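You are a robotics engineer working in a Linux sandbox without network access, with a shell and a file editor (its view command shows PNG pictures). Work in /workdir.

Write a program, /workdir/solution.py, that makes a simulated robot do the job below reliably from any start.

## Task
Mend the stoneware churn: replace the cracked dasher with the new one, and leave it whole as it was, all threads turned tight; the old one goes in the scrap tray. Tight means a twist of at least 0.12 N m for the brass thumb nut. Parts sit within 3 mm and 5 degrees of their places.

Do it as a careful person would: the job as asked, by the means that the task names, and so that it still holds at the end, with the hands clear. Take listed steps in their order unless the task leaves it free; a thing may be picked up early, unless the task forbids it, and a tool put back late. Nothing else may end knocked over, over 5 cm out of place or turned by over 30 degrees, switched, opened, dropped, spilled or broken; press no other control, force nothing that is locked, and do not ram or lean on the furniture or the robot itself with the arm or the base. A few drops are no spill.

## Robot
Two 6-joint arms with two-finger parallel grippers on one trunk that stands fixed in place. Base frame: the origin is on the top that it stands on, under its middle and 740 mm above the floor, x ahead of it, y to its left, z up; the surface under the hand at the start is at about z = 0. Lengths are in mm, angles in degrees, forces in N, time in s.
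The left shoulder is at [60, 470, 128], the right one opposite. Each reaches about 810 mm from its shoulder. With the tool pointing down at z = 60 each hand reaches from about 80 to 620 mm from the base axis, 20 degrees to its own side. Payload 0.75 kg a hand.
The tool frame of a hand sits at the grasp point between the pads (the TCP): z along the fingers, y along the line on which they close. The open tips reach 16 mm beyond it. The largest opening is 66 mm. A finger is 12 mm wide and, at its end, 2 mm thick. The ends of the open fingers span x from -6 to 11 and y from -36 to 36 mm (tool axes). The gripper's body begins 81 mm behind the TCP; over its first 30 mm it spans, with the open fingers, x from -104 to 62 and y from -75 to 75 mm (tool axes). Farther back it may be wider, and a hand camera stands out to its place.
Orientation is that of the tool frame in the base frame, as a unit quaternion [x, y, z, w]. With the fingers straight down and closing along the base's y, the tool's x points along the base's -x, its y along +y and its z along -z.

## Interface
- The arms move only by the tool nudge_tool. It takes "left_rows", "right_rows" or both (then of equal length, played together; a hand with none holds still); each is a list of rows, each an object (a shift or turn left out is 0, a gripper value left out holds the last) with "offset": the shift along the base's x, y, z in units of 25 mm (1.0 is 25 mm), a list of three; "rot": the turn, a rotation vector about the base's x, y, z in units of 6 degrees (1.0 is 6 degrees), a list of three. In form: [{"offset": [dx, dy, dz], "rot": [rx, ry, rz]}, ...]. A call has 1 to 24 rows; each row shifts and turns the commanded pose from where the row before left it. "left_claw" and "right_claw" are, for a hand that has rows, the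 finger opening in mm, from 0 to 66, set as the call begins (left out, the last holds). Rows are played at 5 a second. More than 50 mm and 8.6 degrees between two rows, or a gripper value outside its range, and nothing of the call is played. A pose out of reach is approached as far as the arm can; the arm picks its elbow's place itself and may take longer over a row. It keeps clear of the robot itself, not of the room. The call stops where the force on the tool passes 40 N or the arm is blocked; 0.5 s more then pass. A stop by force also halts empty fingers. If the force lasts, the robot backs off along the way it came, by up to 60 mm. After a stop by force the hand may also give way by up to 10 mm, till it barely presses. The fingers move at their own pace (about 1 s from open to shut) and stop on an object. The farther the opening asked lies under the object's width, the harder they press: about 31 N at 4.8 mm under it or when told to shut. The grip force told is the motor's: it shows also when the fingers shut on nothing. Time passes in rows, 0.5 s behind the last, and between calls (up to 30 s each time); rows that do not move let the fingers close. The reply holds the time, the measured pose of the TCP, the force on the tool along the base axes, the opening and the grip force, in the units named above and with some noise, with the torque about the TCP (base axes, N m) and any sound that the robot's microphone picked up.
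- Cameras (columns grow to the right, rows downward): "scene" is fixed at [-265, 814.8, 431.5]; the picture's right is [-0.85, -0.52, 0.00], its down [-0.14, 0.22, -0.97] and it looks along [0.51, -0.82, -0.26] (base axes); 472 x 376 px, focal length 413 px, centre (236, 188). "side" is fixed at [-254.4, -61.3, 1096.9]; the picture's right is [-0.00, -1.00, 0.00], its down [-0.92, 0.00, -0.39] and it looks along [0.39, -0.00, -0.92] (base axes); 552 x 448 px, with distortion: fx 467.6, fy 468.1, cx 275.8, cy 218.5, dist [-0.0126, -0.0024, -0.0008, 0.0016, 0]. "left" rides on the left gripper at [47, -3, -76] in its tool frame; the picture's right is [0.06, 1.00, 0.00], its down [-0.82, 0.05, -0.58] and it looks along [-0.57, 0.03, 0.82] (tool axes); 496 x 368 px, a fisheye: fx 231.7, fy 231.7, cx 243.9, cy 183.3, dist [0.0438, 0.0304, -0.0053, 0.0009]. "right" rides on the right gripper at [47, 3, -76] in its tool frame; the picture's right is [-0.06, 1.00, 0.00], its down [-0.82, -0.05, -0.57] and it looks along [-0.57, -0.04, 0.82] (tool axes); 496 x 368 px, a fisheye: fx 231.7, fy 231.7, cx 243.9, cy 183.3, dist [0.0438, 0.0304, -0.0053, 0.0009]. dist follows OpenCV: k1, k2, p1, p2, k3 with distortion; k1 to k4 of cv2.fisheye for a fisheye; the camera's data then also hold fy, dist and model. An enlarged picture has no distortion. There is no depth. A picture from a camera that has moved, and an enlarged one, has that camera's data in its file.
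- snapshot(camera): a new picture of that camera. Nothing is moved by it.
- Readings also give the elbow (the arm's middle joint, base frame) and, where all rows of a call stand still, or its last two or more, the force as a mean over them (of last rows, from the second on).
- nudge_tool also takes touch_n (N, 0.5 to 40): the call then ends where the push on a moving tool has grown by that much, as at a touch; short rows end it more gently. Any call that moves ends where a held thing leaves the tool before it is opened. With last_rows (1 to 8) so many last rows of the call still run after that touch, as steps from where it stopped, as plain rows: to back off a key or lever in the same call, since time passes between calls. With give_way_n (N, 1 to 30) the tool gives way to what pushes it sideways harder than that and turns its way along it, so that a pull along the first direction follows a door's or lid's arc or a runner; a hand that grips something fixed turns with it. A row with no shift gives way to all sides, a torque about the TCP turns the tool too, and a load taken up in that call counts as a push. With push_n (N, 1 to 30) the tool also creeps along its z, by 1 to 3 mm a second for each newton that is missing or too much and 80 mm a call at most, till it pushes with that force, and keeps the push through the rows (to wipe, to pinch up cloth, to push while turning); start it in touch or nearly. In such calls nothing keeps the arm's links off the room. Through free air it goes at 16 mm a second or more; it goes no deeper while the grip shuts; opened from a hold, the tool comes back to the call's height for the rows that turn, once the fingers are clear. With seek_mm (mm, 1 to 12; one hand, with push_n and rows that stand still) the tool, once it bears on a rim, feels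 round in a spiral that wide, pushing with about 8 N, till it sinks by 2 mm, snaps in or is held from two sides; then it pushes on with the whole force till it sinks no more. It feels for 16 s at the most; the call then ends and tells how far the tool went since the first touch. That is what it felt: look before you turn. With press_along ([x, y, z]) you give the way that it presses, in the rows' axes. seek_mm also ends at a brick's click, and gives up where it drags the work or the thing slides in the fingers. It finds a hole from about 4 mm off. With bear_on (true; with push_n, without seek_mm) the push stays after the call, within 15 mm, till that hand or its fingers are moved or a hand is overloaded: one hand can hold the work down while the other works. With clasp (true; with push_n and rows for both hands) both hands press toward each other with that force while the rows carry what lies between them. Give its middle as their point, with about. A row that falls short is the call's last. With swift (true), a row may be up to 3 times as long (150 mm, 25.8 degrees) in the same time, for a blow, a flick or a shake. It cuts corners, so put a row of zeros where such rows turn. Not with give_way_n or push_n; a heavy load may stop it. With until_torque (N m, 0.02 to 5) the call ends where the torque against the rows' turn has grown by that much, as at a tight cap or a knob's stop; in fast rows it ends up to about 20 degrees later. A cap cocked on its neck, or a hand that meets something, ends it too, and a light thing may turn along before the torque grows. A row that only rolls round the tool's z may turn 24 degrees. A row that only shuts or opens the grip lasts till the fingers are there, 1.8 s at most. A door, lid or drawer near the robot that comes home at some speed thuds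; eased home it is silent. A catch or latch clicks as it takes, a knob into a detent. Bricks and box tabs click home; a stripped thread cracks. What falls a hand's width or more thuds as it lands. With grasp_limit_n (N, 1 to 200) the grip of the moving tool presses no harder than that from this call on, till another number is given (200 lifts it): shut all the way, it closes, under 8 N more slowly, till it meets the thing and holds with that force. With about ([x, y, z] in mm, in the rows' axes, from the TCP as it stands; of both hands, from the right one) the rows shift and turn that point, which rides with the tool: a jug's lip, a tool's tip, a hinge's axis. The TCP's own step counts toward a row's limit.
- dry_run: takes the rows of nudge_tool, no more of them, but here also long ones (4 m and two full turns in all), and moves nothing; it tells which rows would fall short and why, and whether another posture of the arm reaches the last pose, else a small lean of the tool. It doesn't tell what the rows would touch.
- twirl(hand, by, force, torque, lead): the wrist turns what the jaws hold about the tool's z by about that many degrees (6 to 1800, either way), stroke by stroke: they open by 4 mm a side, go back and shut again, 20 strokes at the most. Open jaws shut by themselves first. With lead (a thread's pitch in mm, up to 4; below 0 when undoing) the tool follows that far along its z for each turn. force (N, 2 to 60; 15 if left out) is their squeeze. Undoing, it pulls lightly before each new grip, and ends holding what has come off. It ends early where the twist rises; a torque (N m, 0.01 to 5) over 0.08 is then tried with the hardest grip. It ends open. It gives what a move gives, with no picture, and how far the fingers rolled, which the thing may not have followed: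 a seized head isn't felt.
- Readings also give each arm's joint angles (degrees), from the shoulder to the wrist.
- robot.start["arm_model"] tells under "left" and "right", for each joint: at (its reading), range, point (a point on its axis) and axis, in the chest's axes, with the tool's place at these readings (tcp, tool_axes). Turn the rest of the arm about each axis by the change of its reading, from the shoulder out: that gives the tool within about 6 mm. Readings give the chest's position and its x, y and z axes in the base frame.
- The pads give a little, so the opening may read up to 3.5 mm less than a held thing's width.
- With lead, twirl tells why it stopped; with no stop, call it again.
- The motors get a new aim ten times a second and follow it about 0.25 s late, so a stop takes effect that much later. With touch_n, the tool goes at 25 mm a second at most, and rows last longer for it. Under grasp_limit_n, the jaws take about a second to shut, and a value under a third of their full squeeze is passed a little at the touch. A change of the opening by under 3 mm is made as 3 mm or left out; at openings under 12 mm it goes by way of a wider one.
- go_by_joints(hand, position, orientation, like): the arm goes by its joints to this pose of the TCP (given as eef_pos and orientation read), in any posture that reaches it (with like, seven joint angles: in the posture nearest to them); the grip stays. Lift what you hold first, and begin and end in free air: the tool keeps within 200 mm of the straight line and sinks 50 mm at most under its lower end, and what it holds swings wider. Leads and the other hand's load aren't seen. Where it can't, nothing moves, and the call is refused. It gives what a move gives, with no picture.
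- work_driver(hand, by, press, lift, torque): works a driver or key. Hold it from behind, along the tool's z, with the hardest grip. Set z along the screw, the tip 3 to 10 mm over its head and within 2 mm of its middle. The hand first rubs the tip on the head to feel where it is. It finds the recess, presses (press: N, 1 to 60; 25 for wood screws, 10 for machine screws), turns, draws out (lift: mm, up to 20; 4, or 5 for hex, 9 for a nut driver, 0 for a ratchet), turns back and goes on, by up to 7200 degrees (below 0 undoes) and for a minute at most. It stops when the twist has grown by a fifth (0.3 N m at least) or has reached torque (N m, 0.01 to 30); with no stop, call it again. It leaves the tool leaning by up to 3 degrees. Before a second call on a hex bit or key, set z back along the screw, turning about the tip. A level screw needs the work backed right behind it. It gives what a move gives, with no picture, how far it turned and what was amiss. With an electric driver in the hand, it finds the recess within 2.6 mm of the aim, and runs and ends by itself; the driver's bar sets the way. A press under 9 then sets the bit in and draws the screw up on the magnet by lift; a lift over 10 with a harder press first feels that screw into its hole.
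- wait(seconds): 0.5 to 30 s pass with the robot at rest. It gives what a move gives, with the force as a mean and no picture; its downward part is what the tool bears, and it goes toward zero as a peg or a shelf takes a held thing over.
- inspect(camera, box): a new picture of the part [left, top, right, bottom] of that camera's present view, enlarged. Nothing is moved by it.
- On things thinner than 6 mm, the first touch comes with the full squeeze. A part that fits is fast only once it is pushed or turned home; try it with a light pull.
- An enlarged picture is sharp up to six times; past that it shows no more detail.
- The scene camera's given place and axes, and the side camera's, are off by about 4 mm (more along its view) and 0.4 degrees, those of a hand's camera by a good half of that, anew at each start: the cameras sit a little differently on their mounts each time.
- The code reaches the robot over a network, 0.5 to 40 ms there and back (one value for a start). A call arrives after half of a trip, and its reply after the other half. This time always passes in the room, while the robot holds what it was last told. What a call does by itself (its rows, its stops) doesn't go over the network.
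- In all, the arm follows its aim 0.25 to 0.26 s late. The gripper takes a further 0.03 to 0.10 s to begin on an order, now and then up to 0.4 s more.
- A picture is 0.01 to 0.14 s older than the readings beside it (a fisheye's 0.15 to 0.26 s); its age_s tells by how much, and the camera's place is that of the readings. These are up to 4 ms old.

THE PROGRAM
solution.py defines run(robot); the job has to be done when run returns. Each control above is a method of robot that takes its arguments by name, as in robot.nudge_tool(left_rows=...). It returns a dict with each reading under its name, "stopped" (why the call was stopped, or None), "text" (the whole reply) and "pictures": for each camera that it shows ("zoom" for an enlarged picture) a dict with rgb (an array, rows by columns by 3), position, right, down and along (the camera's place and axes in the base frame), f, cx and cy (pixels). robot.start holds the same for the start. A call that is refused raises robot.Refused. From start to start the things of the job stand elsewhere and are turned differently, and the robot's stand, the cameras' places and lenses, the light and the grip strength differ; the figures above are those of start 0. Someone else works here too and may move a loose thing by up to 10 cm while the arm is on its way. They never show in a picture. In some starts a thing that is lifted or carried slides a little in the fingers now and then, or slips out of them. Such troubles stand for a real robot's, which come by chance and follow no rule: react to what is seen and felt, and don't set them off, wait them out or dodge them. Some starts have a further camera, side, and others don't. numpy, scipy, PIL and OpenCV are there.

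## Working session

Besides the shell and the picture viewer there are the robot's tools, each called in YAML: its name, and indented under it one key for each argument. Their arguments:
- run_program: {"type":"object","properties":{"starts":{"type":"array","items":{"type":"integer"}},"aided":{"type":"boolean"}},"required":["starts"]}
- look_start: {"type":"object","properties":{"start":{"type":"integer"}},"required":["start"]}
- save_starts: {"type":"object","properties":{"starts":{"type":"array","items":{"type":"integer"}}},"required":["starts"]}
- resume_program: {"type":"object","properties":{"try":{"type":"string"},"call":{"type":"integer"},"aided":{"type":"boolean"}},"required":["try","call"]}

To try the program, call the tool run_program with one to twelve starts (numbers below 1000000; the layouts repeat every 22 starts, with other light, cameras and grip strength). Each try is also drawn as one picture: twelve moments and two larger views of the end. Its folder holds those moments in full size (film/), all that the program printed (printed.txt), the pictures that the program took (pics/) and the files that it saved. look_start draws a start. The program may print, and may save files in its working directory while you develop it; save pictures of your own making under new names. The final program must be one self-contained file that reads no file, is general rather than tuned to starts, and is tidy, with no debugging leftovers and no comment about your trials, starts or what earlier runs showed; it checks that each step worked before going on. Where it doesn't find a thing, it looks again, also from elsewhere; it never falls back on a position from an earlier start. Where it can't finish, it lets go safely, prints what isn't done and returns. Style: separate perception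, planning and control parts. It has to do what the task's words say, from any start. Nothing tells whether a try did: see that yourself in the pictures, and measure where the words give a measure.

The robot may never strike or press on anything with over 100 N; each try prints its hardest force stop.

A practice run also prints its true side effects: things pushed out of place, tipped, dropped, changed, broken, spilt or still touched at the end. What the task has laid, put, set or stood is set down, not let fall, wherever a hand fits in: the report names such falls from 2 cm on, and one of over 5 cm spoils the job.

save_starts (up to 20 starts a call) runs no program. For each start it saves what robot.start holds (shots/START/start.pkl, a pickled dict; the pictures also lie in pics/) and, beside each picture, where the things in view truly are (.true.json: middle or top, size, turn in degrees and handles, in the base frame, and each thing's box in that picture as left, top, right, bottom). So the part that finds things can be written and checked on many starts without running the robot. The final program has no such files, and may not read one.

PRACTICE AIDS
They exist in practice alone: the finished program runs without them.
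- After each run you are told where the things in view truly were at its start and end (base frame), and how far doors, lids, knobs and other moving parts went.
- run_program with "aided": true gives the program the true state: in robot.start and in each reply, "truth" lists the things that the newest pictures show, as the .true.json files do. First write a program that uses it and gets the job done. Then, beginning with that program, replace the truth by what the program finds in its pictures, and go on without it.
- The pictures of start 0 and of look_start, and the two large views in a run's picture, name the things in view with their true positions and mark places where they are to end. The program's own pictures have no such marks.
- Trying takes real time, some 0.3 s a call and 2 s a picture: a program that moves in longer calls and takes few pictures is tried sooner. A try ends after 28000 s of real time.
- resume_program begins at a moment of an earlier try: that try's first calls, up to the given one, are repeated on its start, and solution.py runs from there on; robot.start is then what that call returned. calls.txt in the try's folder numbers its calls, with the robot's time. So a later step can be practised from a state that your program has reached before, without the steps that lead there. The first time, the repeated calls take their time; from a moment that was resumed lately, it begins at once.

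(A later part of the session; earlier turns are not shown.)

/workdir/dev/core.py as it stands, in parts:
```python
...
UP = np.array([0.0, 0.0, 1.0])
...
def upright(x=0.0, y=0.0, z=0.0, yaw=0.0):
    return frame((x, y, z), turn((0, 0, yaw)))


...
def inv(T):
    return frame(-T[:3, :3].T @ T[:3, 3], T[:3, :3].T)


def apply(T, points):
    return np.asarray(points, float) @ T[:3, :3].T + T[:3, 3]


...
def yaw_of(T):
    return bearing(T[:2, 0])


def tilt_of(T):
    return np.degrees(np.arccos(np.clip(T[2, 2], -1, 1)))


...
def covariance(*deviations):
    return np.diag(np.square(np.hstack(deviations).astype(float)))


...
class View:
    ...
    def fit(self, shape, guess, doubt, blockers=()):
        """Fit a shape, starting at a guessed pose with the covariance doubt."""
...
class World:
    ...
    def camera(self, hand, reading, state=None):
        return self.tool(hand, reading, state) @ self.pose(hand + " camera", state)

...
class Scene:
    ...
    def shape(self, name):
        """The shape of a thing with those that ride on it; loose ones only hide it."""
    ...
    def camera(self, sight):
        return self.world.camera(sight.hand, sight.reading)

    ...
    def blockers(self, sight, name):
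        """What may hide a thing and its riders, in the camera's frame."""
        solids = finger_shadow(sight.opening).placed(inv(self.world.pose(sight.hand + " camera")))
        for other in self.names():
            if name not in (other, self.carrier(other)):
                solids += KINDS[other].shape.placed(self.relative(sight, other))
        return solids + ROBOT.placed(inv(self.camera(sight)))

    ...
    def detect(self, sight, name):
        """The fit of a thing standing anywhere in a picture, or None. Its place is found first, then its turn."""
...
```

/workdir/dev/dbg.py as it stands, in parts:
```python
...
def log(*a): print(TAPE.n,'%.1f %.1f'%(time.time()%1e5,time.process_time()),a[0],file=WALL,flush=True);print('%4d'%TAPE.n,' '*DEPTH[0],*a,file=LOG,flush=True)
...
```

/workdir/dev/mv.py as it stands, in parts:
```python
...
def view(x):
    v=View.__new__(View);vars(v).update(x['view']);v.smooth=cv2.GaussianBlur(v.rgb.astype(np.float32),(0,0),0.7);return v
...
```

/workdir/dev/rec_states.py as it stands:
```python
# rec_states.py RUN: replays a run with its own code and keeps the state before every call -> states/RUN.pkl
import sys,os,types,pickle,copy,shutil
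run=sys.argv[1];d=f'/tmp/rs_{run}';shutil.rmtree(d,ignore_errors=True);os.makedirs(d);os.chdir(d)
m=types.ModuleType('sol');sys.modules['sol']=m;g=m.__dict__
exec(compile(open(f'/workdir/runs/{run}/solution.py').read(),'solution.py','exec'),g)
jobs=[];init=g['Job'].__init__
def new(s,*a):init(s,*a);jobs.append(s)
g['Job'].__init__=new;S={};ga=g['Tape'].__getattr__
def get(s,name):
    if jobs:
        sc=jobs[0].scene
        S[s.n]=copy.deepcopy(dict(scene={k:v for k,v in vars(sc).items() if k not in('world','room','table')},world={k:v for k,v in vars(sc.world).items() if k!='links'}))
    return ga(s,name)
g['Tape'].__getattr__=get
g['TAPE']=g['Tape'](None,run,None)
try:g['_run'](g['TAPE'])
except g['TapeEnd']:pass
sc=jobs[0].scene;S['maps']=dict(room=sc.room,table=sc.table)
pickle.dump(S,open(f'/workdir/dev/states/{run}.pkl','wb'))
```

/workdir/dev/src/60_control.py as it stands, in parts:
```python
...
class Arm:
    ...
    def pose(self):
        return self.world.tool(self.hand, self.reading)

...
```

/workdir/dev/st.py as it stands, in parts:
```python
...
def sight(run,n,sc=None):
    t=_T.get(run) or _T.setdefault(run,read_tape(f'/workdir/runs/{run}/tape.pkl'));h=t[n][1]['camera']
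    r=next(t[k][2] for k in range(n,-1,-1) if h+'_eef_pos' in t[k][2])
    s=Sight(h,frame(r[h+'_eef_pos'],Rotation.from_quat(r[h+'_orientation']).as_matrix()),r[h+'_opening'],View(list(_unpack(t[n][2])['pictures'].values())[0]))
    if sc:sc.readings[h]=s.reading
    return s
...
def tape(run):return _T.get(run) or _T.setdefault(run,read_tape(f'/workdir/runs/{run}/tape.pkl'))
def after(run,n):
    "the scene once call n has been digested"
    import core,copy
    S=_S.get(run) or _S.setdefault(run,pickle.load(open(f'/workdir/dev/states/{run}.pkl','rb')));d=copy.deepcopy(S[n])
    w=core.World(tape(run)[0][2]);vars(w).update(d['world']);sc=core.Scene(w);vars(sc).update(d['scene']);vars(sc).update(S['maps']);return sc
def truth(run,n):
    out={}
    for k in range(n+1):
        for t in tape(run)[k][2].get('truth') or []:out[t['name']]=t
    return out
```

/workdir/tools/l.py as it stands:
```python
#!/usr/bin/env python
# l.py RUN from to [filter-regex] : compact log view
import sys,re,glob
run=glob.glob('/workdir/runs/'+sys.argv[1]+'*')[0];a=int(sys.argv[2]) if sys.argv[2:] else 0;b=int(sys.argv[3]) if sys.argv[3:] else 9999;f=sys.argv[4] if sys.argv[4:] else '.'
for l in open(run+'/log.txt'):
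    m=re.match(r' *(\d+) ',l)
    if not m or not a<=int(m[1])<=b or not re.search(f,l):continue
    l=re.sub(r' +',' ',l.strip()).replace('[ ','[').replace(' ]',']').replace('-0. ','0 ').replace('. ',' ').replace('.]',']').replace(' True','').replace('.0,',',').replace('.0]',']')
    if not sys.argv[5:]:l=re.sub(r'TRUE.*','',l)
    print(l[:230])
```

```bash
cd /workdir; python tools/l.py 026_start33 400 412 . 1 | cut -c1-170; echo; python tools/l.py 026_start35 150 176 . 1| cut -c1-230; echo;  python tools/l.py 026_start32 417 472 . | grep -v '[<>] [a-z]' | cut -c1-125
```

```text
400  l s25.0 <[280.5 353.3 63.3]|-128 t0.3> [1 -1 5] gap 43.2 [0.1 -0.1] lag 0.0 push -0
401  l s25.0 <[280.5 353.5 37.2]|-128 t0.4> [2 -1 5] gap 17.1 [0.1 -0.3] lag 0.0 push -0
402  l pause <[280.4 354.2 36.6]|-127 t0.3> F [1 -2 5] Tz 0.04 op 39.6
403 # observe nut False m 0.66 s 1.00 <[279.4 351.6 0.1]|-178 t0.0> d [0 0 0 0 0 0] TRUE(402) [281, 355] z[0, 12] yaw 65.0 tilt 0
403 # find nut False m 0.00 s 0.00 <[279.4 351.6 0.1]|-178 t0.0> d [0 0 0 0 0 0] TRUE(402) [281, 355] z[0, 12] yaw 65.0 tilt 0
403 ! take_hold Trouble("the nut doesn't show where it was")
403 ! bring Trouble("the nut doesn't show where it was")
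403 ! tighten_nut Trouble("the nut doesn't show where it was")
403 > recover nut
403 > withdraw left
404  l relax <[280.4 354.7 36.4]|-127 t0.4> F [-1 0 1] Tz -0.09 op 39.6
405  l s25.0 <[279.1 355.2 58.4]|-127 t1.3> [0 0 -7] gap 48.0 [1.4 -0.6] lag 3.0 push -2
406  l s25.0 <[279.6 354.5 83.1]|-127 t1.0> [0 1 -7] gap 23.3 [1.1 0.1] lag 0.0 push -2
407  l s14.0 <[281.3 354.3 98]|-127 t1.1> [1 0 -7] gap 8.4 [-0.6 0.3] lag 0.0 push -2
407 > locate nut
407 > search nut (<[279.4 351.6 0.1]|-178 t0.0>)
408  l travel <[253 364.4 308.5]|152 t0.4> F [-6 3 -7] Tz 0.02 op 65.6
409 # observe nut m 0.68 s 1.00 <[279.3 351.5 0.1]|-178 t0.0> d [0.1 0.2 0 0 0 -0] TRUE(408) [281, 355] z[0, 12] yaw 65.0 tilt 0
409 < search (sight)
409 > tighten_nut
409 > bring nut churn
409 > take_hold left nut <[280.6 353 20.1]|-128 t0.0>
410  l travel <[281.9 353.9 89.6]|-127 t0.5> F [0 1 5] Tz 0.00 op 39.6
411 # observe nut m 0.82 s 1.00 <[279.1 351.7 0.1]|-178 t0.0> d [0.2 -0.2 0.1 0 0 0] TRUE(410) [281, 355] z[0, 12] yaw 65.0 tilt 0
412  l s25.0 <[279.9 352.2 62.8]|-128 t0.9> [1 -1 5] gap 42.7 [0.4 1] lag 0.0 push -0

150  l travel <[226.4 112.1 168.3]|115 t0.5> F [-4 11 -5] Tz -0.02 op 42.1
151 # observe churn m 0.81 s 0.79 <[227.8 114.1 0]|-100 t0.0> d [-0.2 0 0 0 0 0] TRUE(150) [227, 119] z[0, 153] yaw -100.0 tilt 0
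151 < regard sight
152  l s25.0 <[229.4 110.5 142.8]|115 t0.5> [0 -3 5] gap 26.8 [-0.8 1.9] lag 0.0 push -1
153  l s16.1 <[228.3 111.9 123.5]|115 t0.5> [1 -3 5] gap 7.5 [0.3 0.4] lag 0.0 push -0
154  l s5.0 <[230.5 111.2 116.9]|115 t1.0> [1 0 4] gap 0.9 [-1.9 1.2] lag 0.0 push -1
155  l s0.0 <[228.4 112.7 112.8]|116 t1.0> [5 -11 2] gap -3.2 [0.2 -0.4] lag 0.0 push -4
156  l grip <[227.8 113.2 112]|116 t1.0> F [-1 3 -1] Tz 0.03 op 20.6
156 > lift left old dasher
157  l s4.0 <[227.9 113.5 112.1]|116 t1.1> [2 -3 -4] gap 136.9 [-0.2 -0.3] lag 3.9 push -6
158  l s4.0 <[227.2 114.3 115.4]|116 t1.7> [1 1 -9] gap 133.6 [0.6 -1] lag 4.6 push -0
159  l s4.0 <[227.2 114.4 119.6]|115 t1.3> [1 0 -7] gap 129.5 [0.6 -1.2] lag 0.0 push -2
160  l s22.0 <[227.3 113.6 141.7]|116 t1.2> [-1 3 -8] gap 127.3 [0.5 -0.4] lag 0.0 push -2
161  l s22.0 <[227.9 113.6 163]|116 t1.4> [-2 3 -8] gap 106.0 [-0.2 -0.4] lag 0.0 push -0
162  l s22.0 <[227.8 113 186.5]|116 t1.1> [-1 1 -8] gap 82.5 [0 0.2] lag 0.0 push -1
163  l step <[227.3 113.9 202.7]|115 t1.0> F [1 -2 1] Tz 0.01 op 0.0 stopped in row 1 (left hand): the held thing left the tool; the commanded pose is now the measured one
163 ! lift Trouble('the hand was stopped')
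163 ! bring Trouble('the hand was stopped')
163 > recover old dasher
163 > withdraw left
165  l relax <[227.3 113.9 202.8]|115 t1.0> F [0 2 -2] Tz -0.02 op 16.0
166  l s25.0 <[226.8 115.4 225.4]|115 t1.7> [-4 6 -6] gap 47.5 [0.7 -1.8] lag 0.0 push -3
167  l s25.0 <[227.8 113.6 249.9]|116 t1.1> [-4 12 -7] gap 22.9 [-0.1 -0.4] lag 0.0 push -1
168  l s13.8 <[227.4 112.5 263.1]|115 t1.1> [-4 11 -8] gap 9.7 [0.4 0.6] lag 0.0 push -1
168 > locate old dasher
168 > find_on_churn old dasher
168 > over_churn left 0
168 < over_churn <[227.7 114.2 215]|115 t0.0>
168 > regard left churn <[227.7 114.2 215]|115 t0.0> 66
169  l travel <[228.2 114.1 215.3]|115 t0.2> F [5 -12 5] Tz 0.02 op 65.6
170 # observe churn m 0.81 s 0.86 <[227.7 114.2 0]|-100 t0.0> d [-0.1 -0.1 0 0 0 -0] TRUE(169) [227, 119] z[0, 153] yaw -100.0 tilt 0
170 < regard sight
170 # find_on_churn old dasher m 0.86 s 0.97 <[225.8 113 31.1]|-83 t1.0> TRUE(169) [227, 119] z[30, 141] yaw -85.0 tilt 0
171 # measure old dasher m 0.79 s 0.97 <[226.3 113.1 31]|-86 t0.9> d [-0.1 0.5 -0.1 0 0.1 -2.4] off <[1.4 -1.2 31]|15 t1.0> TRUE(169) [227, 119] z[30, 141] yaw -85.0 tilt 0
171 < find_on_churn
171 > bring old dasher tray
171 > take_hold left old dasher <[227.9 112.5 117]|115 t0.0>
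171 > regard left churn <[227.9 112.5 172]|115 t0.0> 42
172  l travel <[228 113.8 173.3]|115 t0.1> F [2 -2 5] Tz 0.05 op 41.6
173 # observe churn m 0.83 s 0.79 <[227.6 114.1 0]|-100 t0.0> d [0.1 -0.1 0 0 0 0.1] TRUE(172) [227, 119] z[0, 153] yaw -100.0 tilt 0
173 < regard sight
174  l s25.0 <[226.8 111.3 147.5]|115 t0.5> [1 -3 5] gap 30.5 [1.1 1.1] lag 0.0 push -0
175  l s18.3 <[227.8 112.2 129]|115 t0.1> [1 -3 4] gap 12.0 [0 0.2] lag 0.0 push -1
176  l s7.2 <[227.9 112.4 121.6]|115 t0.1> [1 -3 5] gap 4.6 [-0.1 -0] lag 0.0 push -1

417  l s2.0 <[210.4 85.5 168.2]|-99 t0.3> [1 -3 5] gap 0.4 [0.1 0.2] lag 1.9 push -0
418  l grip <[210.2 86.4 167.6]|-99 t0.5> F [-4 8 0] Tz 0.05 op 25.2
419  l roll <[209.7 85.2 168.2]|-38 t0.3> F [0 0 1] Tz 0.03 op 25.2
420  l roll <[210.6 85.2 168.1]|-100 t0.2> F [2 -3 2] Tz -0.02 op 40.2
422  l s0.0 <[210.4 86.8 168]|-99 t0.7> [-2 3 -2] gap 0.6 [-0.2 -0.7] lag 0.0 push -8
423  l grip <[210.8 87.7 168.3]|-99 t0.8> F [2 -3 2] Tz 0.00 op 25.5
424  l roll <[207.1 87.3 168]|-39 t0.9> F [-4 1 2] Tz 0.04 op 25.9
425  l roll <[209.8 87.1 167.8]|-100 t0.7> F [2 -3 1] Tz -0.04 op 39.5
427  l s0.0 <[208.6 87.8 167.7]|-99 t1.1> [2 -2 1] gap 0.9 [-0.4 0.1] lag 0.0 push -4
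428  l grip <[208.5 88.7 167.7]|-99 t1.2> F [2 -3 3] Tz 0.00 op 25.5
429  l roll <[205.8 88.7 167.6]|-38 t1.6> F [-1 2 4] Tz 0.04 op 25.9
430  l roll <[208.4 88.1 167.1]|-100 t1.1> F [3 -3 1] Tz 0.00 op 39.5
432  l s0.0 <[205.4 89.7 164]|-99 t1.7> [5 -14 3] gap -1.9 [1.2 -0.1] lag 0.0 push -3
433  l s0.0 <[206.6 91 163.6]|-99 t1.3> [5 -9 1] gap -2.3 [0 -1.4] lag 0.0 push -4
434  l s0.0 <[206.5 89.9 163.7]|-99 t1.1> [4 -9 1] gap -2.3 [0.1 -0.3] lag 0.0 push -4
435  l grip <[207 89.5 163]|-99 t0.9> F [2 -8 0] Tz 0.01 op 25.5
436  l roll <[204.6 90 162.9]|-38 t1.3> F [0 0 0] Tz 0.01 op 25.5
437  l roll <[206.2 90.5 162.8]|-101 t1.1> F [-2 3 -1] Tz -0.02 op 39.5
439  l grip <[205.5 90.1 162.9]|-101 t1.1> F [-1 3 1] Tz 0.00 op 25.9
440  l roll <[204.9 89.6 162.2]|-40 t1.2> F [0 -1 2] Tz 0.05 op 25.9
441  l roll <[205.1 91.2 161.7]|-101 t1.5> F [-2 3 -3] Tz -0.01 op 39.5
443  l grip <[205.6 91.4 161.8]|-101 t1.4> F [1 -2 1] Tz 0.00 op 25.9
445  l roll <[203.3 91.1 161.4]|-41 t1.7> F [-1 0 2] Tz 0.04 op 25.9
446  l roll <[205.3 91.8 161.1]|-101 t1.6> F [0 0 0] Tz -0.05 op 39.9
448  l grip <[205 91.9 161.1]|-101 t1.7> F [0 -1 2] Tz 0.06 op 25.9
450  l roll <[202.8 92 160.8]|-40 t1.9> F [0 -1 2] Tz 0.06 op 25.9
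451  l roll <[204.8 92.1 160.7]|-101 t1.6> F [0 0 1] Tz -0.06 op 39.9
453  l s0.0 <[203.5 91.5 159.8]|-99 t1.6> [5 -11 2] gap -2.8 [0.1 1.1] lag 0.0 push -3
454  l s-2.8 <[203.7 92.3 161.5]|-99 t1.2> [5 -12 3] gap -1.2 [-0.1 0.3] lag 0.0 push -3
455  l grip <[204 92.6 161.4]|-99 t1.2> F [-3 7 -2] Tz 0.02 op 25.5
457  l roll <[201.4 93 160.6]|-38 t1.5> F [-2 1 1] Tz 0.07 op 25.5
458  l roll <[203 93 160.7]|-101 t1.4> F [0 1 -2] Tz -0.04 op 40.2
460  l grip <[202.4 92.8 160.8]|-101 t1.5> F [-1 -1 0] Tz 0.04 op 25.2
461  l roll <[202.6 92.6 160.6]|-161 t1.3> F [0 1 0] Tz -0.26 op 25.2 stopped in row 9 (left hand): the torque grew by the am
462  l pause <[202.6 92.6 160.6]|-161 t1.3> F [1 0 0] Tz -0.30 op 25.2
463  l roll <[202.6 92.6 160.6]|-162 t1.3> F [0 -2 2] Tz 0.24 op 25.2
464  l pause <[202.6 92.6 160.6]|-162 t1.4> F [0 -1 2] Tz 0.23 op 25.2
465  l roll <[202.6 92.6 160.6]|-164 t1.3> F [-2 3 0] Tz 0.32 op 25.2
466  l pause <[202.6 92.6 160.6]|-164 t1.3> F [-2 3 0] Tz 0.24 op 25.2
467  l roll <[202.7 92.6 160.6]|-166 t1.4> F [-1 1 0] Tz 0.25 op 25.2
468  l pause <[202.7 92.6 160.6]|-166 t1.4> F [-1 1 -1] Tz 0.27 op 25.2
469  l tighten_nut <[202.7 92.6 160.6]|-167 t1.4> F [-1 0 1] Tz 0.04 op 40.2
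470  l relax <[202.2 92.3 160.7]|-166 t1.4> F [-2 4 -6] Tz -0.01 op 40.2
471  l let_go <[204 89 226.5]|-165 t0.7> F [0 0 -8] Tz -0.02 op 40.2
```

```bash
cd /workdir/dev; export OMP_NUM_THREADS=1 OPENBLAS_NUM_THREADS=1; python - <<'E'
from st import *
np.set_printoptions(precision=2,suppress=True,linewidth=200)
t=tape('026_start32');m=t[0][2]['arm_model']['left']
p,a,c=np.array(m['point'][-1]),np.array(m['axis'][-1]),np.array(m['tcp']);print(np.cross(c-p,a))
last=None
for n in [418,419,420,423,424,425,428,429,430,435,436,437,439,440,441,443,445,446,448,450,451]:
    r=t[n][2];j=np.array(r['left_joint angles']);p=np.array(r['left_eef_pos'])
    if last is not None:print(n,j-last[0],p-last[1],r['left_opening'],r['left_force'],r['left_wrist_torque'])
    last=j,p
E
(python rec_states.py 026_start33 >/dev/null 2>&1 &) ; python rec_states.py 026_start35 2>&1 | tail -1;  python rec_states.py 026_start45 2>&1 | tail -1; python ov.py 026_start33:403 026_start35:414 026_start45:184,218
```

```text
[-0.03 -0.1  -0.  ]
419 [   0.1    0.     0.    -0.2    0.     0.  -299.4] [-0.6 -1.2  0.6] 25.2 [0.0, -0.2, 0.7] [-0.24, -0.01, 0.03]
420 [ -0.1   0.    0.    0.1   0.   -0.2 298.1] [1. 0. 0.] 40.2 [1.9, -2.8, 2.0] [0.02, -0.02, -0.02]
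423 [ 0.   0.   0.   0.  -0.2  0.7  1.3] [0.2 2.5 0.1] 25.5 [2.0, -3.2, 2.1] [0.35, 0.11, 0.0]
424 [   0.3    0.     0.     0.1    0.3    0.1 -299.5] [-3.8 -0.4 -0.3] 25.9 [-3.8, 1.4, 1.9] [-0.28, -0.09, 0.04]
425 [ -0.2   0.    0.    0.   -0.2  -0.3 298.3] [ 2.8 -0.2 -0.2] 39.5 [1.8, -3.3, 1.3] [0.06, -0.03, -0.04]
428 [0.  0.  0.  0.  0.1 0.5 1.4] [-1.4  1.6 -0.1] 25.5 [1.9, -3.3, 3.1] [0.3, 0.09, 0.0]
429 [   0.2    0.     0.     0.     0.4    0.4 -299.3] [-2.7  0.  -0.1] 25.9 [-0.9, 1.7, 4.4] [0.0, -0.04, 0.04]
430 [ -0.2   0.    0.    0.1  -0.2  -0.7 297.7] [ 2.6 -0.6 -0.5] 39.5 [2.6, -2.8, 1.2] [0.09, 0.09, 0.0]
435 [ 0.2 -0.4  0.   1.4 -0.1 -1.1  1.6] [-1.4  1.4 -4. ] 25.5 [2.3, -8.1, 0.5] [0.16, -0.04, 0.01]
436 [   0.2    0.     0.     0.     0.1    0.3 -299. ] [-2.4  0.5 -0.2] 25.5 [-0.1, -0.4, -0.1] [-0.19, -0.11, 0.01]
437 [ -0.2   0.    0.    0.   -0.1  -0.1 296.9] [ 1.6  0.5 -0.1] 39.5 [-2.3, 3.1, -1.0] [0.08, 0.09, -0.02]
439 [0.  0.  0.  0.  0.2 0.1 0. ] [-0.7 -0.4  0.1] 25.9 [-0.8, 3.4, 0.7] [-0.36, -0.07, 0.0]
440 [   0.1    0.     0.     0.1   -0.1   -0.2 -299.3] [-0.6 -0.5 -0.7] 25.9 [-0.5, -1.3, 1.8] [-0.07, -0.07, 0.05]
441 [ -0.1   0.    0.    0.1   0.    0.2 299.6] [ 0.2  1.6 -0.5] 39.5 [-1.9, 2.7, -2.7] [-0.06, -0.07, -0.01]
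443 [ 0.   0.   0.   0.  -0.1  0.  -0.3] [0.5 0.1 0.1] 25.9 [1.0, -2.1, 0.7] [0.04, -0.1, 0.0]
445 [   0.3    0.     0.     0.     0.1    0.2 -299.3] [-2.3 -0.2 -0.4] 25.9 [-1.3, 0.0, 1.5] [-0.13, -0.04, 0.04]
446 [ -0.2   0.    0.    0.1  -0.1  -0.2 299.8] [ 2.   0.6 -0.3] 39.9 [-0.1, -0.3, 0.1] [0.06, 0.07, -0.05]
448 [0.  0.  0.  0.  0.  0.1 0. ] [-0.3  0.1  0. ] 25.9 [-0.1, -1.4, 1.6] [0.15, -0.17, 0.06]
450 [   0.2    0.     0.     0.1    0.1    0.1 -299.5] [-2.2  0.2 -0.3] 25.9 [-0.4, -1.2, 1.8] [-0.07, -0.01, 0.06]
451 [ -0.2   0.    0.    0.   -0.1  -0.3 299.4] [ 2.   0.  -0.1] 39.9 [0.3, 0.4, 0.8] [-0.02, -0.02, -0.06]
The churn is mended.
The churn is mended.
```

View /workdir/view/a.png

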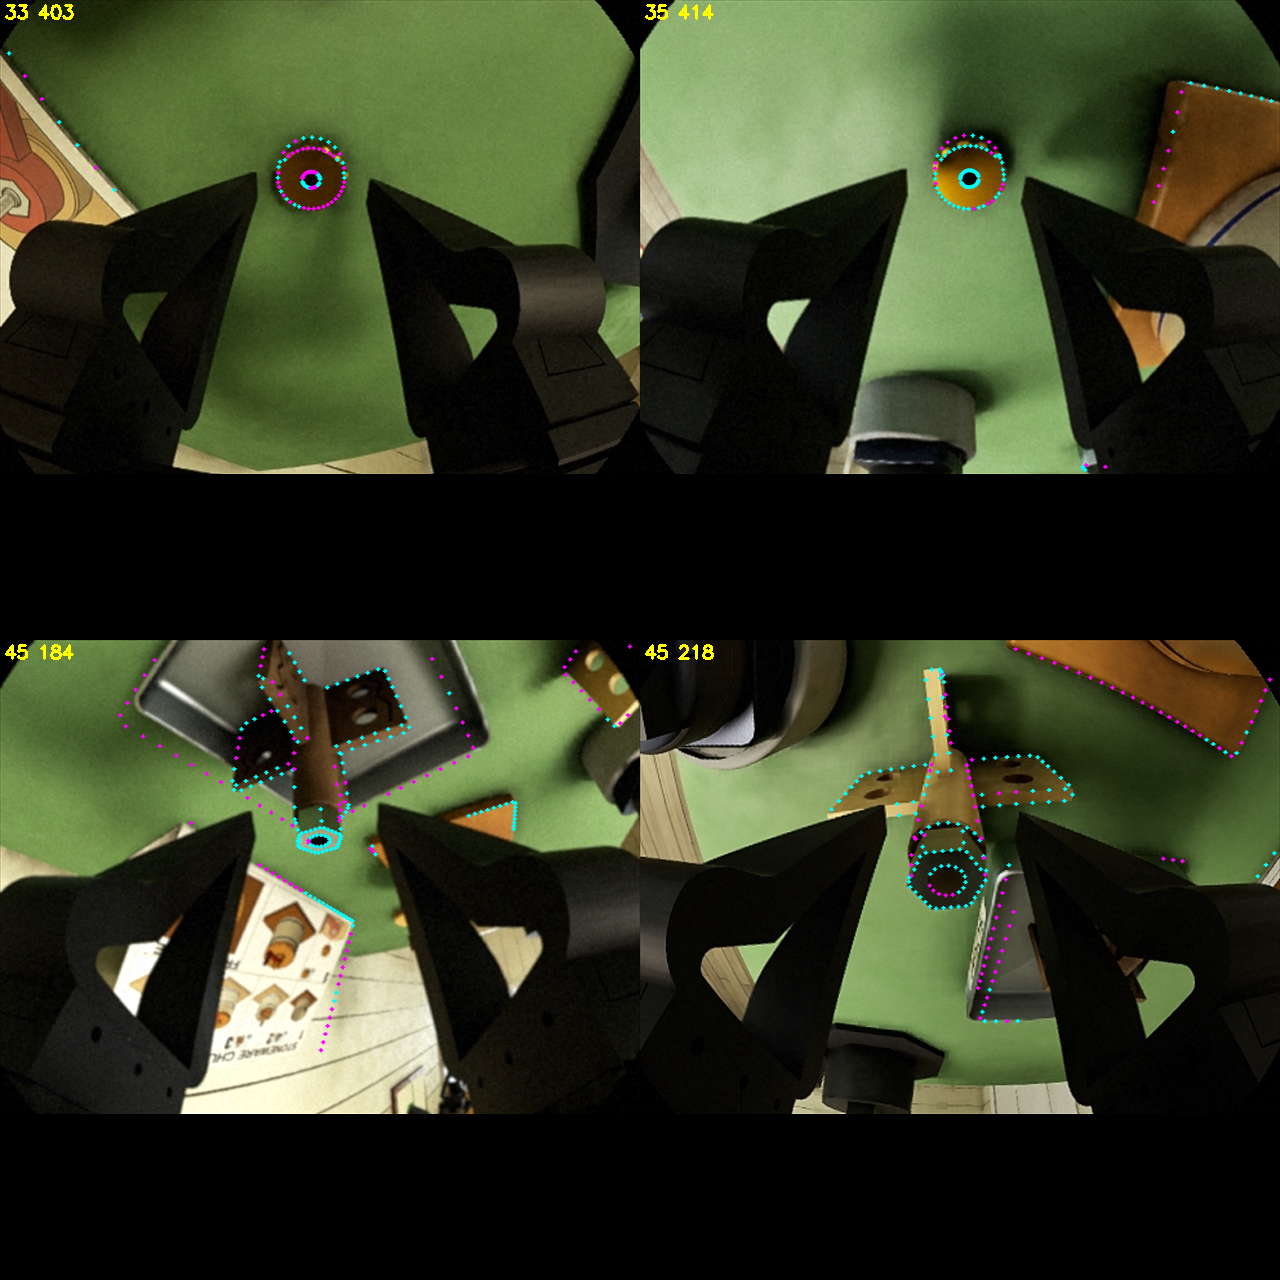

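```bash
cd /workdir; for r in 025_start42 025_start49 026_start45 026_start32 026_start33 026_start35; do echo $r; python tools/l.py $r 0 9999 'find tray|observe old' 1 | cut -c1-170; done; cd dev;  python ov.py 026_start45:29,171 025_start42:29,175
```

```text
025_start42
29 # find tray m 0.98 s 1.00 <[208.1 -280.7 0]|-95 t0.0> TRUE(28) [203, -277] z[0, 35] yaw -95.0 tilt 0
176 # find tray m 0.95 s 0.80 <[208.9 -272 0]|-95 t0.0> d [-8.7 0 0 0 0 0.6] TRUE(175) [203, -277] z[0, 35] yaw -95.0 tilt 0
186 # observe old dasher False m 0.45 s 0.96 <[210.6 -271 4]|-35 t0.0> d [0 0 0 0 0 0] TRUE(185) [205, -270] z[4, 115] yaw 154.0 tilt 0
186 # observe old dasher m 0.37 s 0.97 <[209.7 -271.4 4]|-26 t0.0> d [-0.1 0.1 0 0 0 0.3] TRUE(185) [205, -270] z[4, 115] yaw 154.0 tilt 0
025_start49
29 # find tray m 0.77 s 1.00 <[268.8 -264.4 0]|73 t0.0> TRUE(28) [274, -250] z[0, 35] yaw -108.0 tilt 0
169 # find tray m 0.99 s 0.75 <[278.3 -249.4 0]|72 t0.0> d [17.1 -4.6 0 0 0 -0.9] TRUE(168) [274, -250] z[0, 35] yaw -108.0 tilt 0
179 # observe old dasher m 0.53 s 1.00 <[279.1 -248 4]|-138 t0.0> d [0.4 -0.4 0 0 0 0.4] TRUE(178) [277, -251] z[4, 115] yaw -138.0 tilt 0
026_start45
29 # find tray m 0.98 s 1.00 <[235.4 -176.5 0]|94 t0.0> TRUE(28) [227, -172] z[0, 35] yaw -85.0 tilt 0
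174 # find tray m 0.89 s 0.79 <[249.4 -171.1 0]|94 t0.0> d [4.4 -14.3 0 0 0 -0.1] TRUE(173) [227, -172] z[0, 35] yaw -85.0 tilt 0
184 # observe old dasher m 0.41 s 0.97 <[248.8 -169.5 4]|-101 t0.0> d [0.6 0.6 0 0 0 -0.1] TRUE(183) [241, -170] z[4, 115] yaw -101.0 tilt 0
026_start32
29 # find tray m 0.95 s 1.00 <[218.7 -166.2 0]|-111 t0.0> TRUE(28) [221, -164] z[0, 35] yaw -113.0 tilt 0
174 # find tray m 0.88 s 0.89 <[222.1 -165.1 0]|-114 t0.0> d [-2.3 2.8 0 0 0 -2.4] TRUE(173) [221, -164] z[0, 35] yaw -113.0 tilt 0
183 # observe old dasher m 0.51 s 0.99 <[222.9 -164.4 4]|-159 t0.0> d [-0.1 -0.2 0 0 0 0.1] TRUE(182) [223, -164] z[4, 115] yaw -159.0 tilt 0
026_start33
29 # find tray m 0.98 s 1.00 <[260.2 -240.4 0]|-97 t0.0> TRUE(28) [262, -236] z[0, 35] yaw -98.0 tilt 0
173 # observe old dasher m 0.85 s 0.98 <[140.2 -9.6 -0]|-120 t0.0> d [-0.3 -0.3 0 0 0 0.1] TRUE(172) [145, -8] z[0, 111] yaw -121.0 tilt 0
178 # observe old dasher m 0.80 s 1.00 <[141.4 -9.4 -0]|-121 t0.0> d [-0.8 0.9 0 0 0 -0.7] TRUE(177) [145, -8] z[0, 111] yaw -121.0 tilt 0
182 # observe old dasher m 0.66 s 0.93 <[141.5 -9.4 -0]|-121 t0.0> d [0 0.1 0 0 0 -0] TRUE(181) [145, -8] z[0, 111] yaw -121.0 tilt 0
196 # find tray m 1.00 s 0.59 <[262.1 -237.8 0]|-98 t0.0> d [-2.8 1.6 0 0 0 -0.2] TRUE(195) [262, -236] z[0, 35] yaw -98.0 tilt 0
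206 # observe old dasher m 0.76 s 0.98 <[262 -238.4 4]|-143 t0.0> d [-0.3 0.1 0 0 0 -0.4] TRUE(205) [265, -238] z[4, 115] yaw -143.0 tilt 0
026_start35
29 # find tray m 0.96 s 1.00 <[246.1 -239.1 0]|106 t0.0> TRUE(28) [245, -234] z[0, 35] yaw -75.0 tilt 0
199 # observe old dasher m 0.83 s 0.98 <[140.9 -50.5 -0]|-75 t0.0> d [0.1 -0.2 0 0 0 -0.2] TRUE(198) [141, -46] z[0, 111] yaw -75.0 tilt 0
203 # observe old dasher m 0.88 s 0.97 <[140.8 -50.4 -0]|-75 t0.0> d [-0.2 -0.1 0 0 0 0.5] TRUE(202) [141, -46] z[0, 111] yaw -75.0 tilt 0
207 # observe old dasher m 0.73 s 0.87 <[140.9 -50.4 0]|-75 t0.0> d [0.1 0.1 0 0 0 0.1] TRUE(206) [141, -46] z[0, 111] yaw -75.0 tilt 0
218 # find tray m 0.97 s 0.68 <[246.4 -239.9 0]|105 t0.0> d [-0.9 -0.1 0 0 0 -1.4] TRUE(217) [245, -234] z[0, 35] yaw -75.0 tilt 0
227 # observe old dasher m 0.91 s 0.94 <[245.6 -239.2 4]|-76 t0.0> d [-1.2 0.3 0 0 0 -0.2] TRUE(226) [247, -234] z[4, 115] yaw -75.0 tilt 0Traceback (most recent call last):
  File "/workdir/dev/ov.py", line 14, in <module>
    ims=[over(a.split(':')[0],int(n)) for a in sys.argv[1:] for n in a.split(':')[1].split(',')]
         ~~~~^^^^^^^^^^^^^^^^^^^^^^^^
  File "/workdir/dev/ov.py", line 4, in over
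    sc=sc or after(run,n);s=sight(run,n,sc);v=s.view;h,w=v.rgb.shape[:2]
                            ~~~~~^^^^^^^^^^
  File "/workdir/dev/st.py", line 13, in sight
    t=_T.get(run) or _T.setdefault(run,read_tape(f'/workdir/runs/{run}/tape.pkl'));h=t[n][1]['camera']
                                                                                     ~~~~~~~^^^^^^^^^^
KeyError: 'camera'
```

```bash
cd /workdir/dev; export OMP_NUM_THREADS=1 OPENBLAS_NUM_THREADS=1; python ov.py 026_start45:29,174 025_start42:176 025_start49:29; sed -n '/^class View/,$p' src/20_shapes.py | sed -n '/def fit(/,$p'
```

```text
    def fit(self, shape, guess, doubt, blockers=()):
        """Fit a shape, starting at a guessed pose with the covariance doubt."""
        def slopes(T, points, normals):
            moved = self.pixels(np.array([apply(T @ step, points) for step in SMALL_STEPS]))
            return ((moved - self.pixels(apply(T, points))) * normals).sum(2).T / SMALL_STEP

        T, prior = guess, np.linalg.inv(doubt)
        points, tangents, weights, seen = self.visible(shape, T, blockers)
        if weights.sum() < 6:
            return Fit(guess, doubt, 0.0, 0.0)
        pixels, normals = self.project(T, points, tangents)
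        J = slopes(T, points, normals)
        reach = np.clip(2 + 2.5 * np.sqrt(((J @ doubt) * J).sum(1).mean()), 4, 42)
        offsets = normals @ self.best_shift(pixels, normals, weights, reach)
        T = T @ exp6(np.linalg.solve(J.T @ J + prior, J.T @ offsets))
        for stage, reach in enumerate(np.maximum(reach * np.array([0.3, 0.2, 0.1, 0.05, 0, 0]), [3, 3, 2, 2, 2, 2])):
            if stage % 3 == 0:
                points, tangents, weights, seen = self.visible(shape, T, blockers)
                if weights.sum() < 6:
                    return Fit(guess, doubt, 0.0, 0.0)
            pixels, normals = self.project(T, points, tangents)
            J = slopes(T, points, normals)
            offsets, strength = self.edges_near(pixels, normals, round(reach))
            targets = pixels + offsets[:, None] * normals
            for k in range(4):
                miss = ((self.pixels(apply(T, points)) - targets) * normals).sum(1)
                tolerance = max(0.5, reach / (2 + 1.5 * k))
                trust = weights * np.clip((strength - 3) / 12, 0, 1) / (1 + (miss / tolerance) ** 2) ** 1.5
                information = (J.T * trust) @ J + prior
                T = T @ exp6(-np.linalg.solve(information, (J.T * trust) @ miss + prior @ log6(inv(guess) @ T)))
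        matched = (np.abs(miss) < 1.0) & (strength > 5)
        return Fit(T, np.linalg.inv(information), weights @ matched / weights.sum(), seen)

    def fit_in_depth(self, shape, guess, doubt, blockers):
        """Fit a shape; after a middling match also start nearer and farther, as one rim may be taken for another."""
        fit = self.fit(shape, guess, doubt, blockers)
        if fit.match > 0.85:
            return fit
        ray = unit(shape.edges[:, :3].mean(0) - inv(guess)[:3, 3])
        step = ray * min(np.sqrt(ray @ doubt[:3, :3] @ ray), 3)
        others = [self.fit(shape, guess @ frame(k * step), doubt, blockers) for k in (-4, -2, 2, 4)]
        other = max(others, key=lambda other: other.match)
        return other if other.match > fit.match + 0.04 else fit


SMALL_STEP = 0.01
SMALL_STEPS = [exp6(SMALL_STEP * step) for step in np.eye(6)]
```

View /workdir/view/a.png

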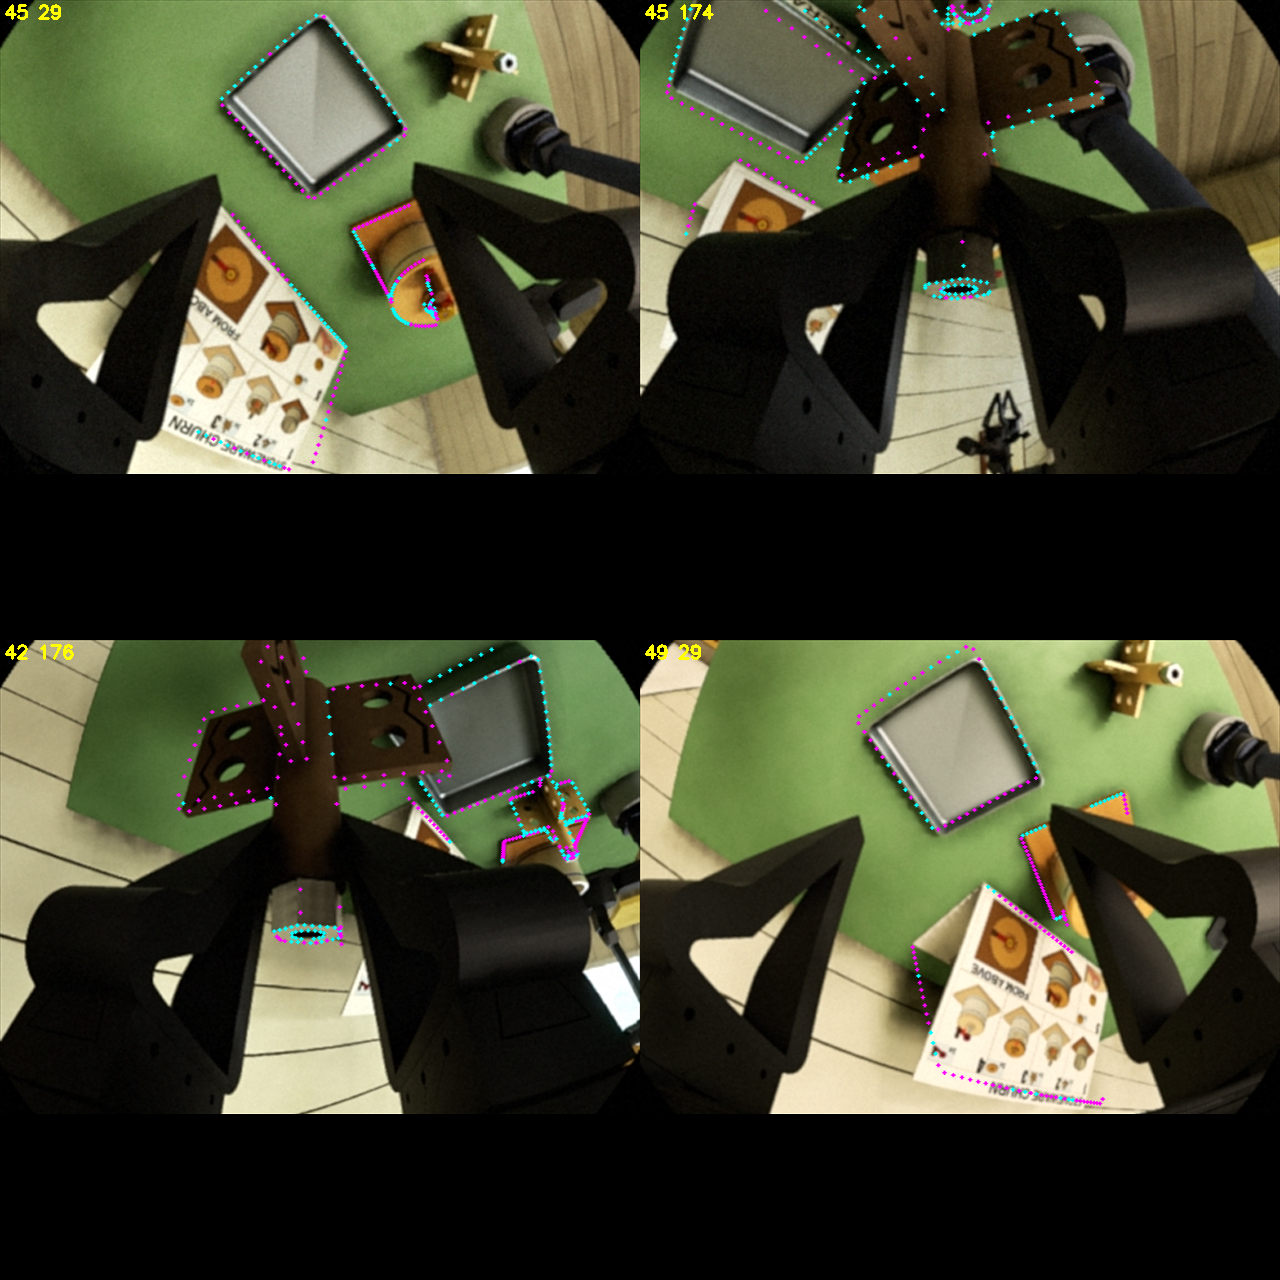

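```bash
cd /workdir/dev; export OMP_NUM_THREADS=1 OPENBLAS_NUM_THREADS=1; python rec_states.py 026_start32 >/dev/null 2>&1; ls states; cat > t_tray3.py <<'E'
from st import *
import re,sys
np.set_printoptions(precision=1,suppress=True,linewidth=200)
for run in sys.argv[1:]:
    L=open(f'/workdir/runs/{run}/log.txt').read()
    ns=[int(x) for x in re.findall(r'(\d+) +# find tray',L)]
    k=[int(x) for x in re.findall(r'(\d+) +# observe old dasher True',L)][-1]
    sc=after(run,k);tr=truth(run,k);bias=sc.pose('old dasher')[:2,3]-tr['cracked dasher']['centre'][:2];true=tr['scrap tray']['centre'][:2]+bias
    for n in ns:
        sc=after(run,n-1);s=sight(run,n,sc);fit=sc.detect(s,'tray')
        if fit is None:print(run,n,'none');continue
        C=sc.camera(s);T=C@fit.pose;mid=apply(T,25*UP);c=C[:3,3];P=c+(mid-c)*(c[2]-25)/(c[2]-mid[2])
        G=upright(*P[:2],0,yaw_of(T));f2=s.view.fit(sc.shape('tray'),inv(C)@G,covariance(4,4,1.5,.4,.4,2),sc.blockers(s,'tray'));T2=C@f2.pose
        print(run,n,'m %.2f z %5.1f tilt %.1f'%(fit.match,T[2,3],tilt_of(T)),'flat',T[:2,3]-true,'ray',P[:2]-true,'refit %.2f'%f2.match,T2[:2,3]-true)
E
python t_tray3.py 025_start42 025_start49 026_start45 026_start32 026_start33 026_start35 023_start26 024_start27 024_start24 022_start31 2>&1 | tail -30
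```

```text
021_start15.pkl
021_start5.pkl
022_start31.pkl
022_start37.pkl
023_start23.pkl
023_start26.pkl
024_start24.pkl
024_start27.pkl
025_start42.pkl
025_start49.pkl
026_start32.pkl
026_start33.pkl
026_start35.pkl
026_start45.pkl
025_start42 29 m 0.98 z -10.4 tilt 2.9 flat [ 0.4 -2.3] ray [-1.2 -2.5] refit 0.68 [-0.7 -5.7]
025_start42 176 m 0.95 z  -2.2 tilt 0.3 flat [1.2 6.5] ray [1.1 4.2] refit 0.93 [1.4 5.4]
025_start49 29 m 0.77 z  -5.6 tilt 0.4 flat [ -7.3 -17.3] ray [ -7.9 -17.9] refit 0.71 [ -7.8 -18.9]
025_start49 169 m 0.98 z  -3.2 tilt 0.3 flat [ 2.2 -2.3] ray [ 0.3 -1.2] refit 0.97 [ 1.2 -1.2]
026_start45 29 m 0.95 z -10.1 tilt 3.7 flat [ 0.6 -5. ] ray [-1.1 -5.2] refit 0.66 [ 0.7 -9.1]
026_start45 174 m 0.89 z  -9.3 tilt 1.4 flat [14.5  0.4] ray [ 6.6 -0.2] refit 0.91 [-0.5 -2.5]
026_start32 29 m 0.95 z  -4.4 tilt 0.4 flat [-2.2 -1.9] ray [-2.5 -2.4] refit 0.95 [-2.3 -1.9]
026_start32 174 m 0.88 z  -3.2 tilt 1.1 flat [ 1.3 -0.7] ray [-2.1 -1.7] refit 0.81 [-0.8 -1.1]
026_start33 29 m 0.98 z  -7.3 tilt 3.3 flat [ 1.2 -3.9] ray [-0.  -3.7] refit 0.88 [ 0.1 -6. ]
026_start33 196 m 1.00 z -10.0 tilt 2.4 flat [ 3.2 -1.4] ray [ 1.1 -0.8] refit 0.67 [-0.1 -4.9]
026_start35 29 m 0.96 z  -7.3 tilt 0.6 flat [1.5 0.1] ray [ 0.7 -1.1] refit 0.75 [-1.7 -0. ]
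026_start35 218 m 0.97 z  -6.4 tilt 0.4 flat [ 1.8 -0.7] ray [ 1.1 -1.3] refit 0.95 [-0.8  0.1]
023_start26 29 m 0.98 z  -5.8 tilt 0.4 flat [ 2.2 -2.6] ray [ 1.3 -3.1] refit 0.75 [-0.6 -3.2]
023_start26 168 m 0.94 z   6.3 tilt 0.1 flat [ 8.3 10.5] ray [ 9.3 11.3] refit 0.78 [ 6.5 11.9]
024_start27 29 m 0.98 z  -7.4 tilt 1.6 flat [1.2 0.5] ray [-0.1  0.1] refit 0.95 [-0.1 -1.2]
024_start27 171 m 1.00 z  -3.2 tilt 0.3 flat [ 3.9 -1.5] ray [ 1.7 -0.8] refit 1.00 [ 3.1 -1.4]
024_start24 29 m 1.00 z  -9.1 tilt 3.9 flat [ 6.9 -0.6] ray [ 4.5 -0.3] refit 0.96 [ 5.4 -2.6]
024_start24 168 m 0.99 z  -4.6 tilt 0.2 flat [ 4.7 -1.3] ray [ 1.1 -0.4] refit 0.80 [-0.4  1.1]
022_start31 29 m 0.98 z -12.4 tilt 2.1 flat [ 3.8 -1.3] ray [ 1.5 -2.2] refit 0.52 [ 3.6 -6.1]
022_start31 164 m 0.93 z  -0.8 tilt 1.7 flat [3.8 4.5] ray [3.8 5.3] refit 0.83 [2.4 4.5]
```

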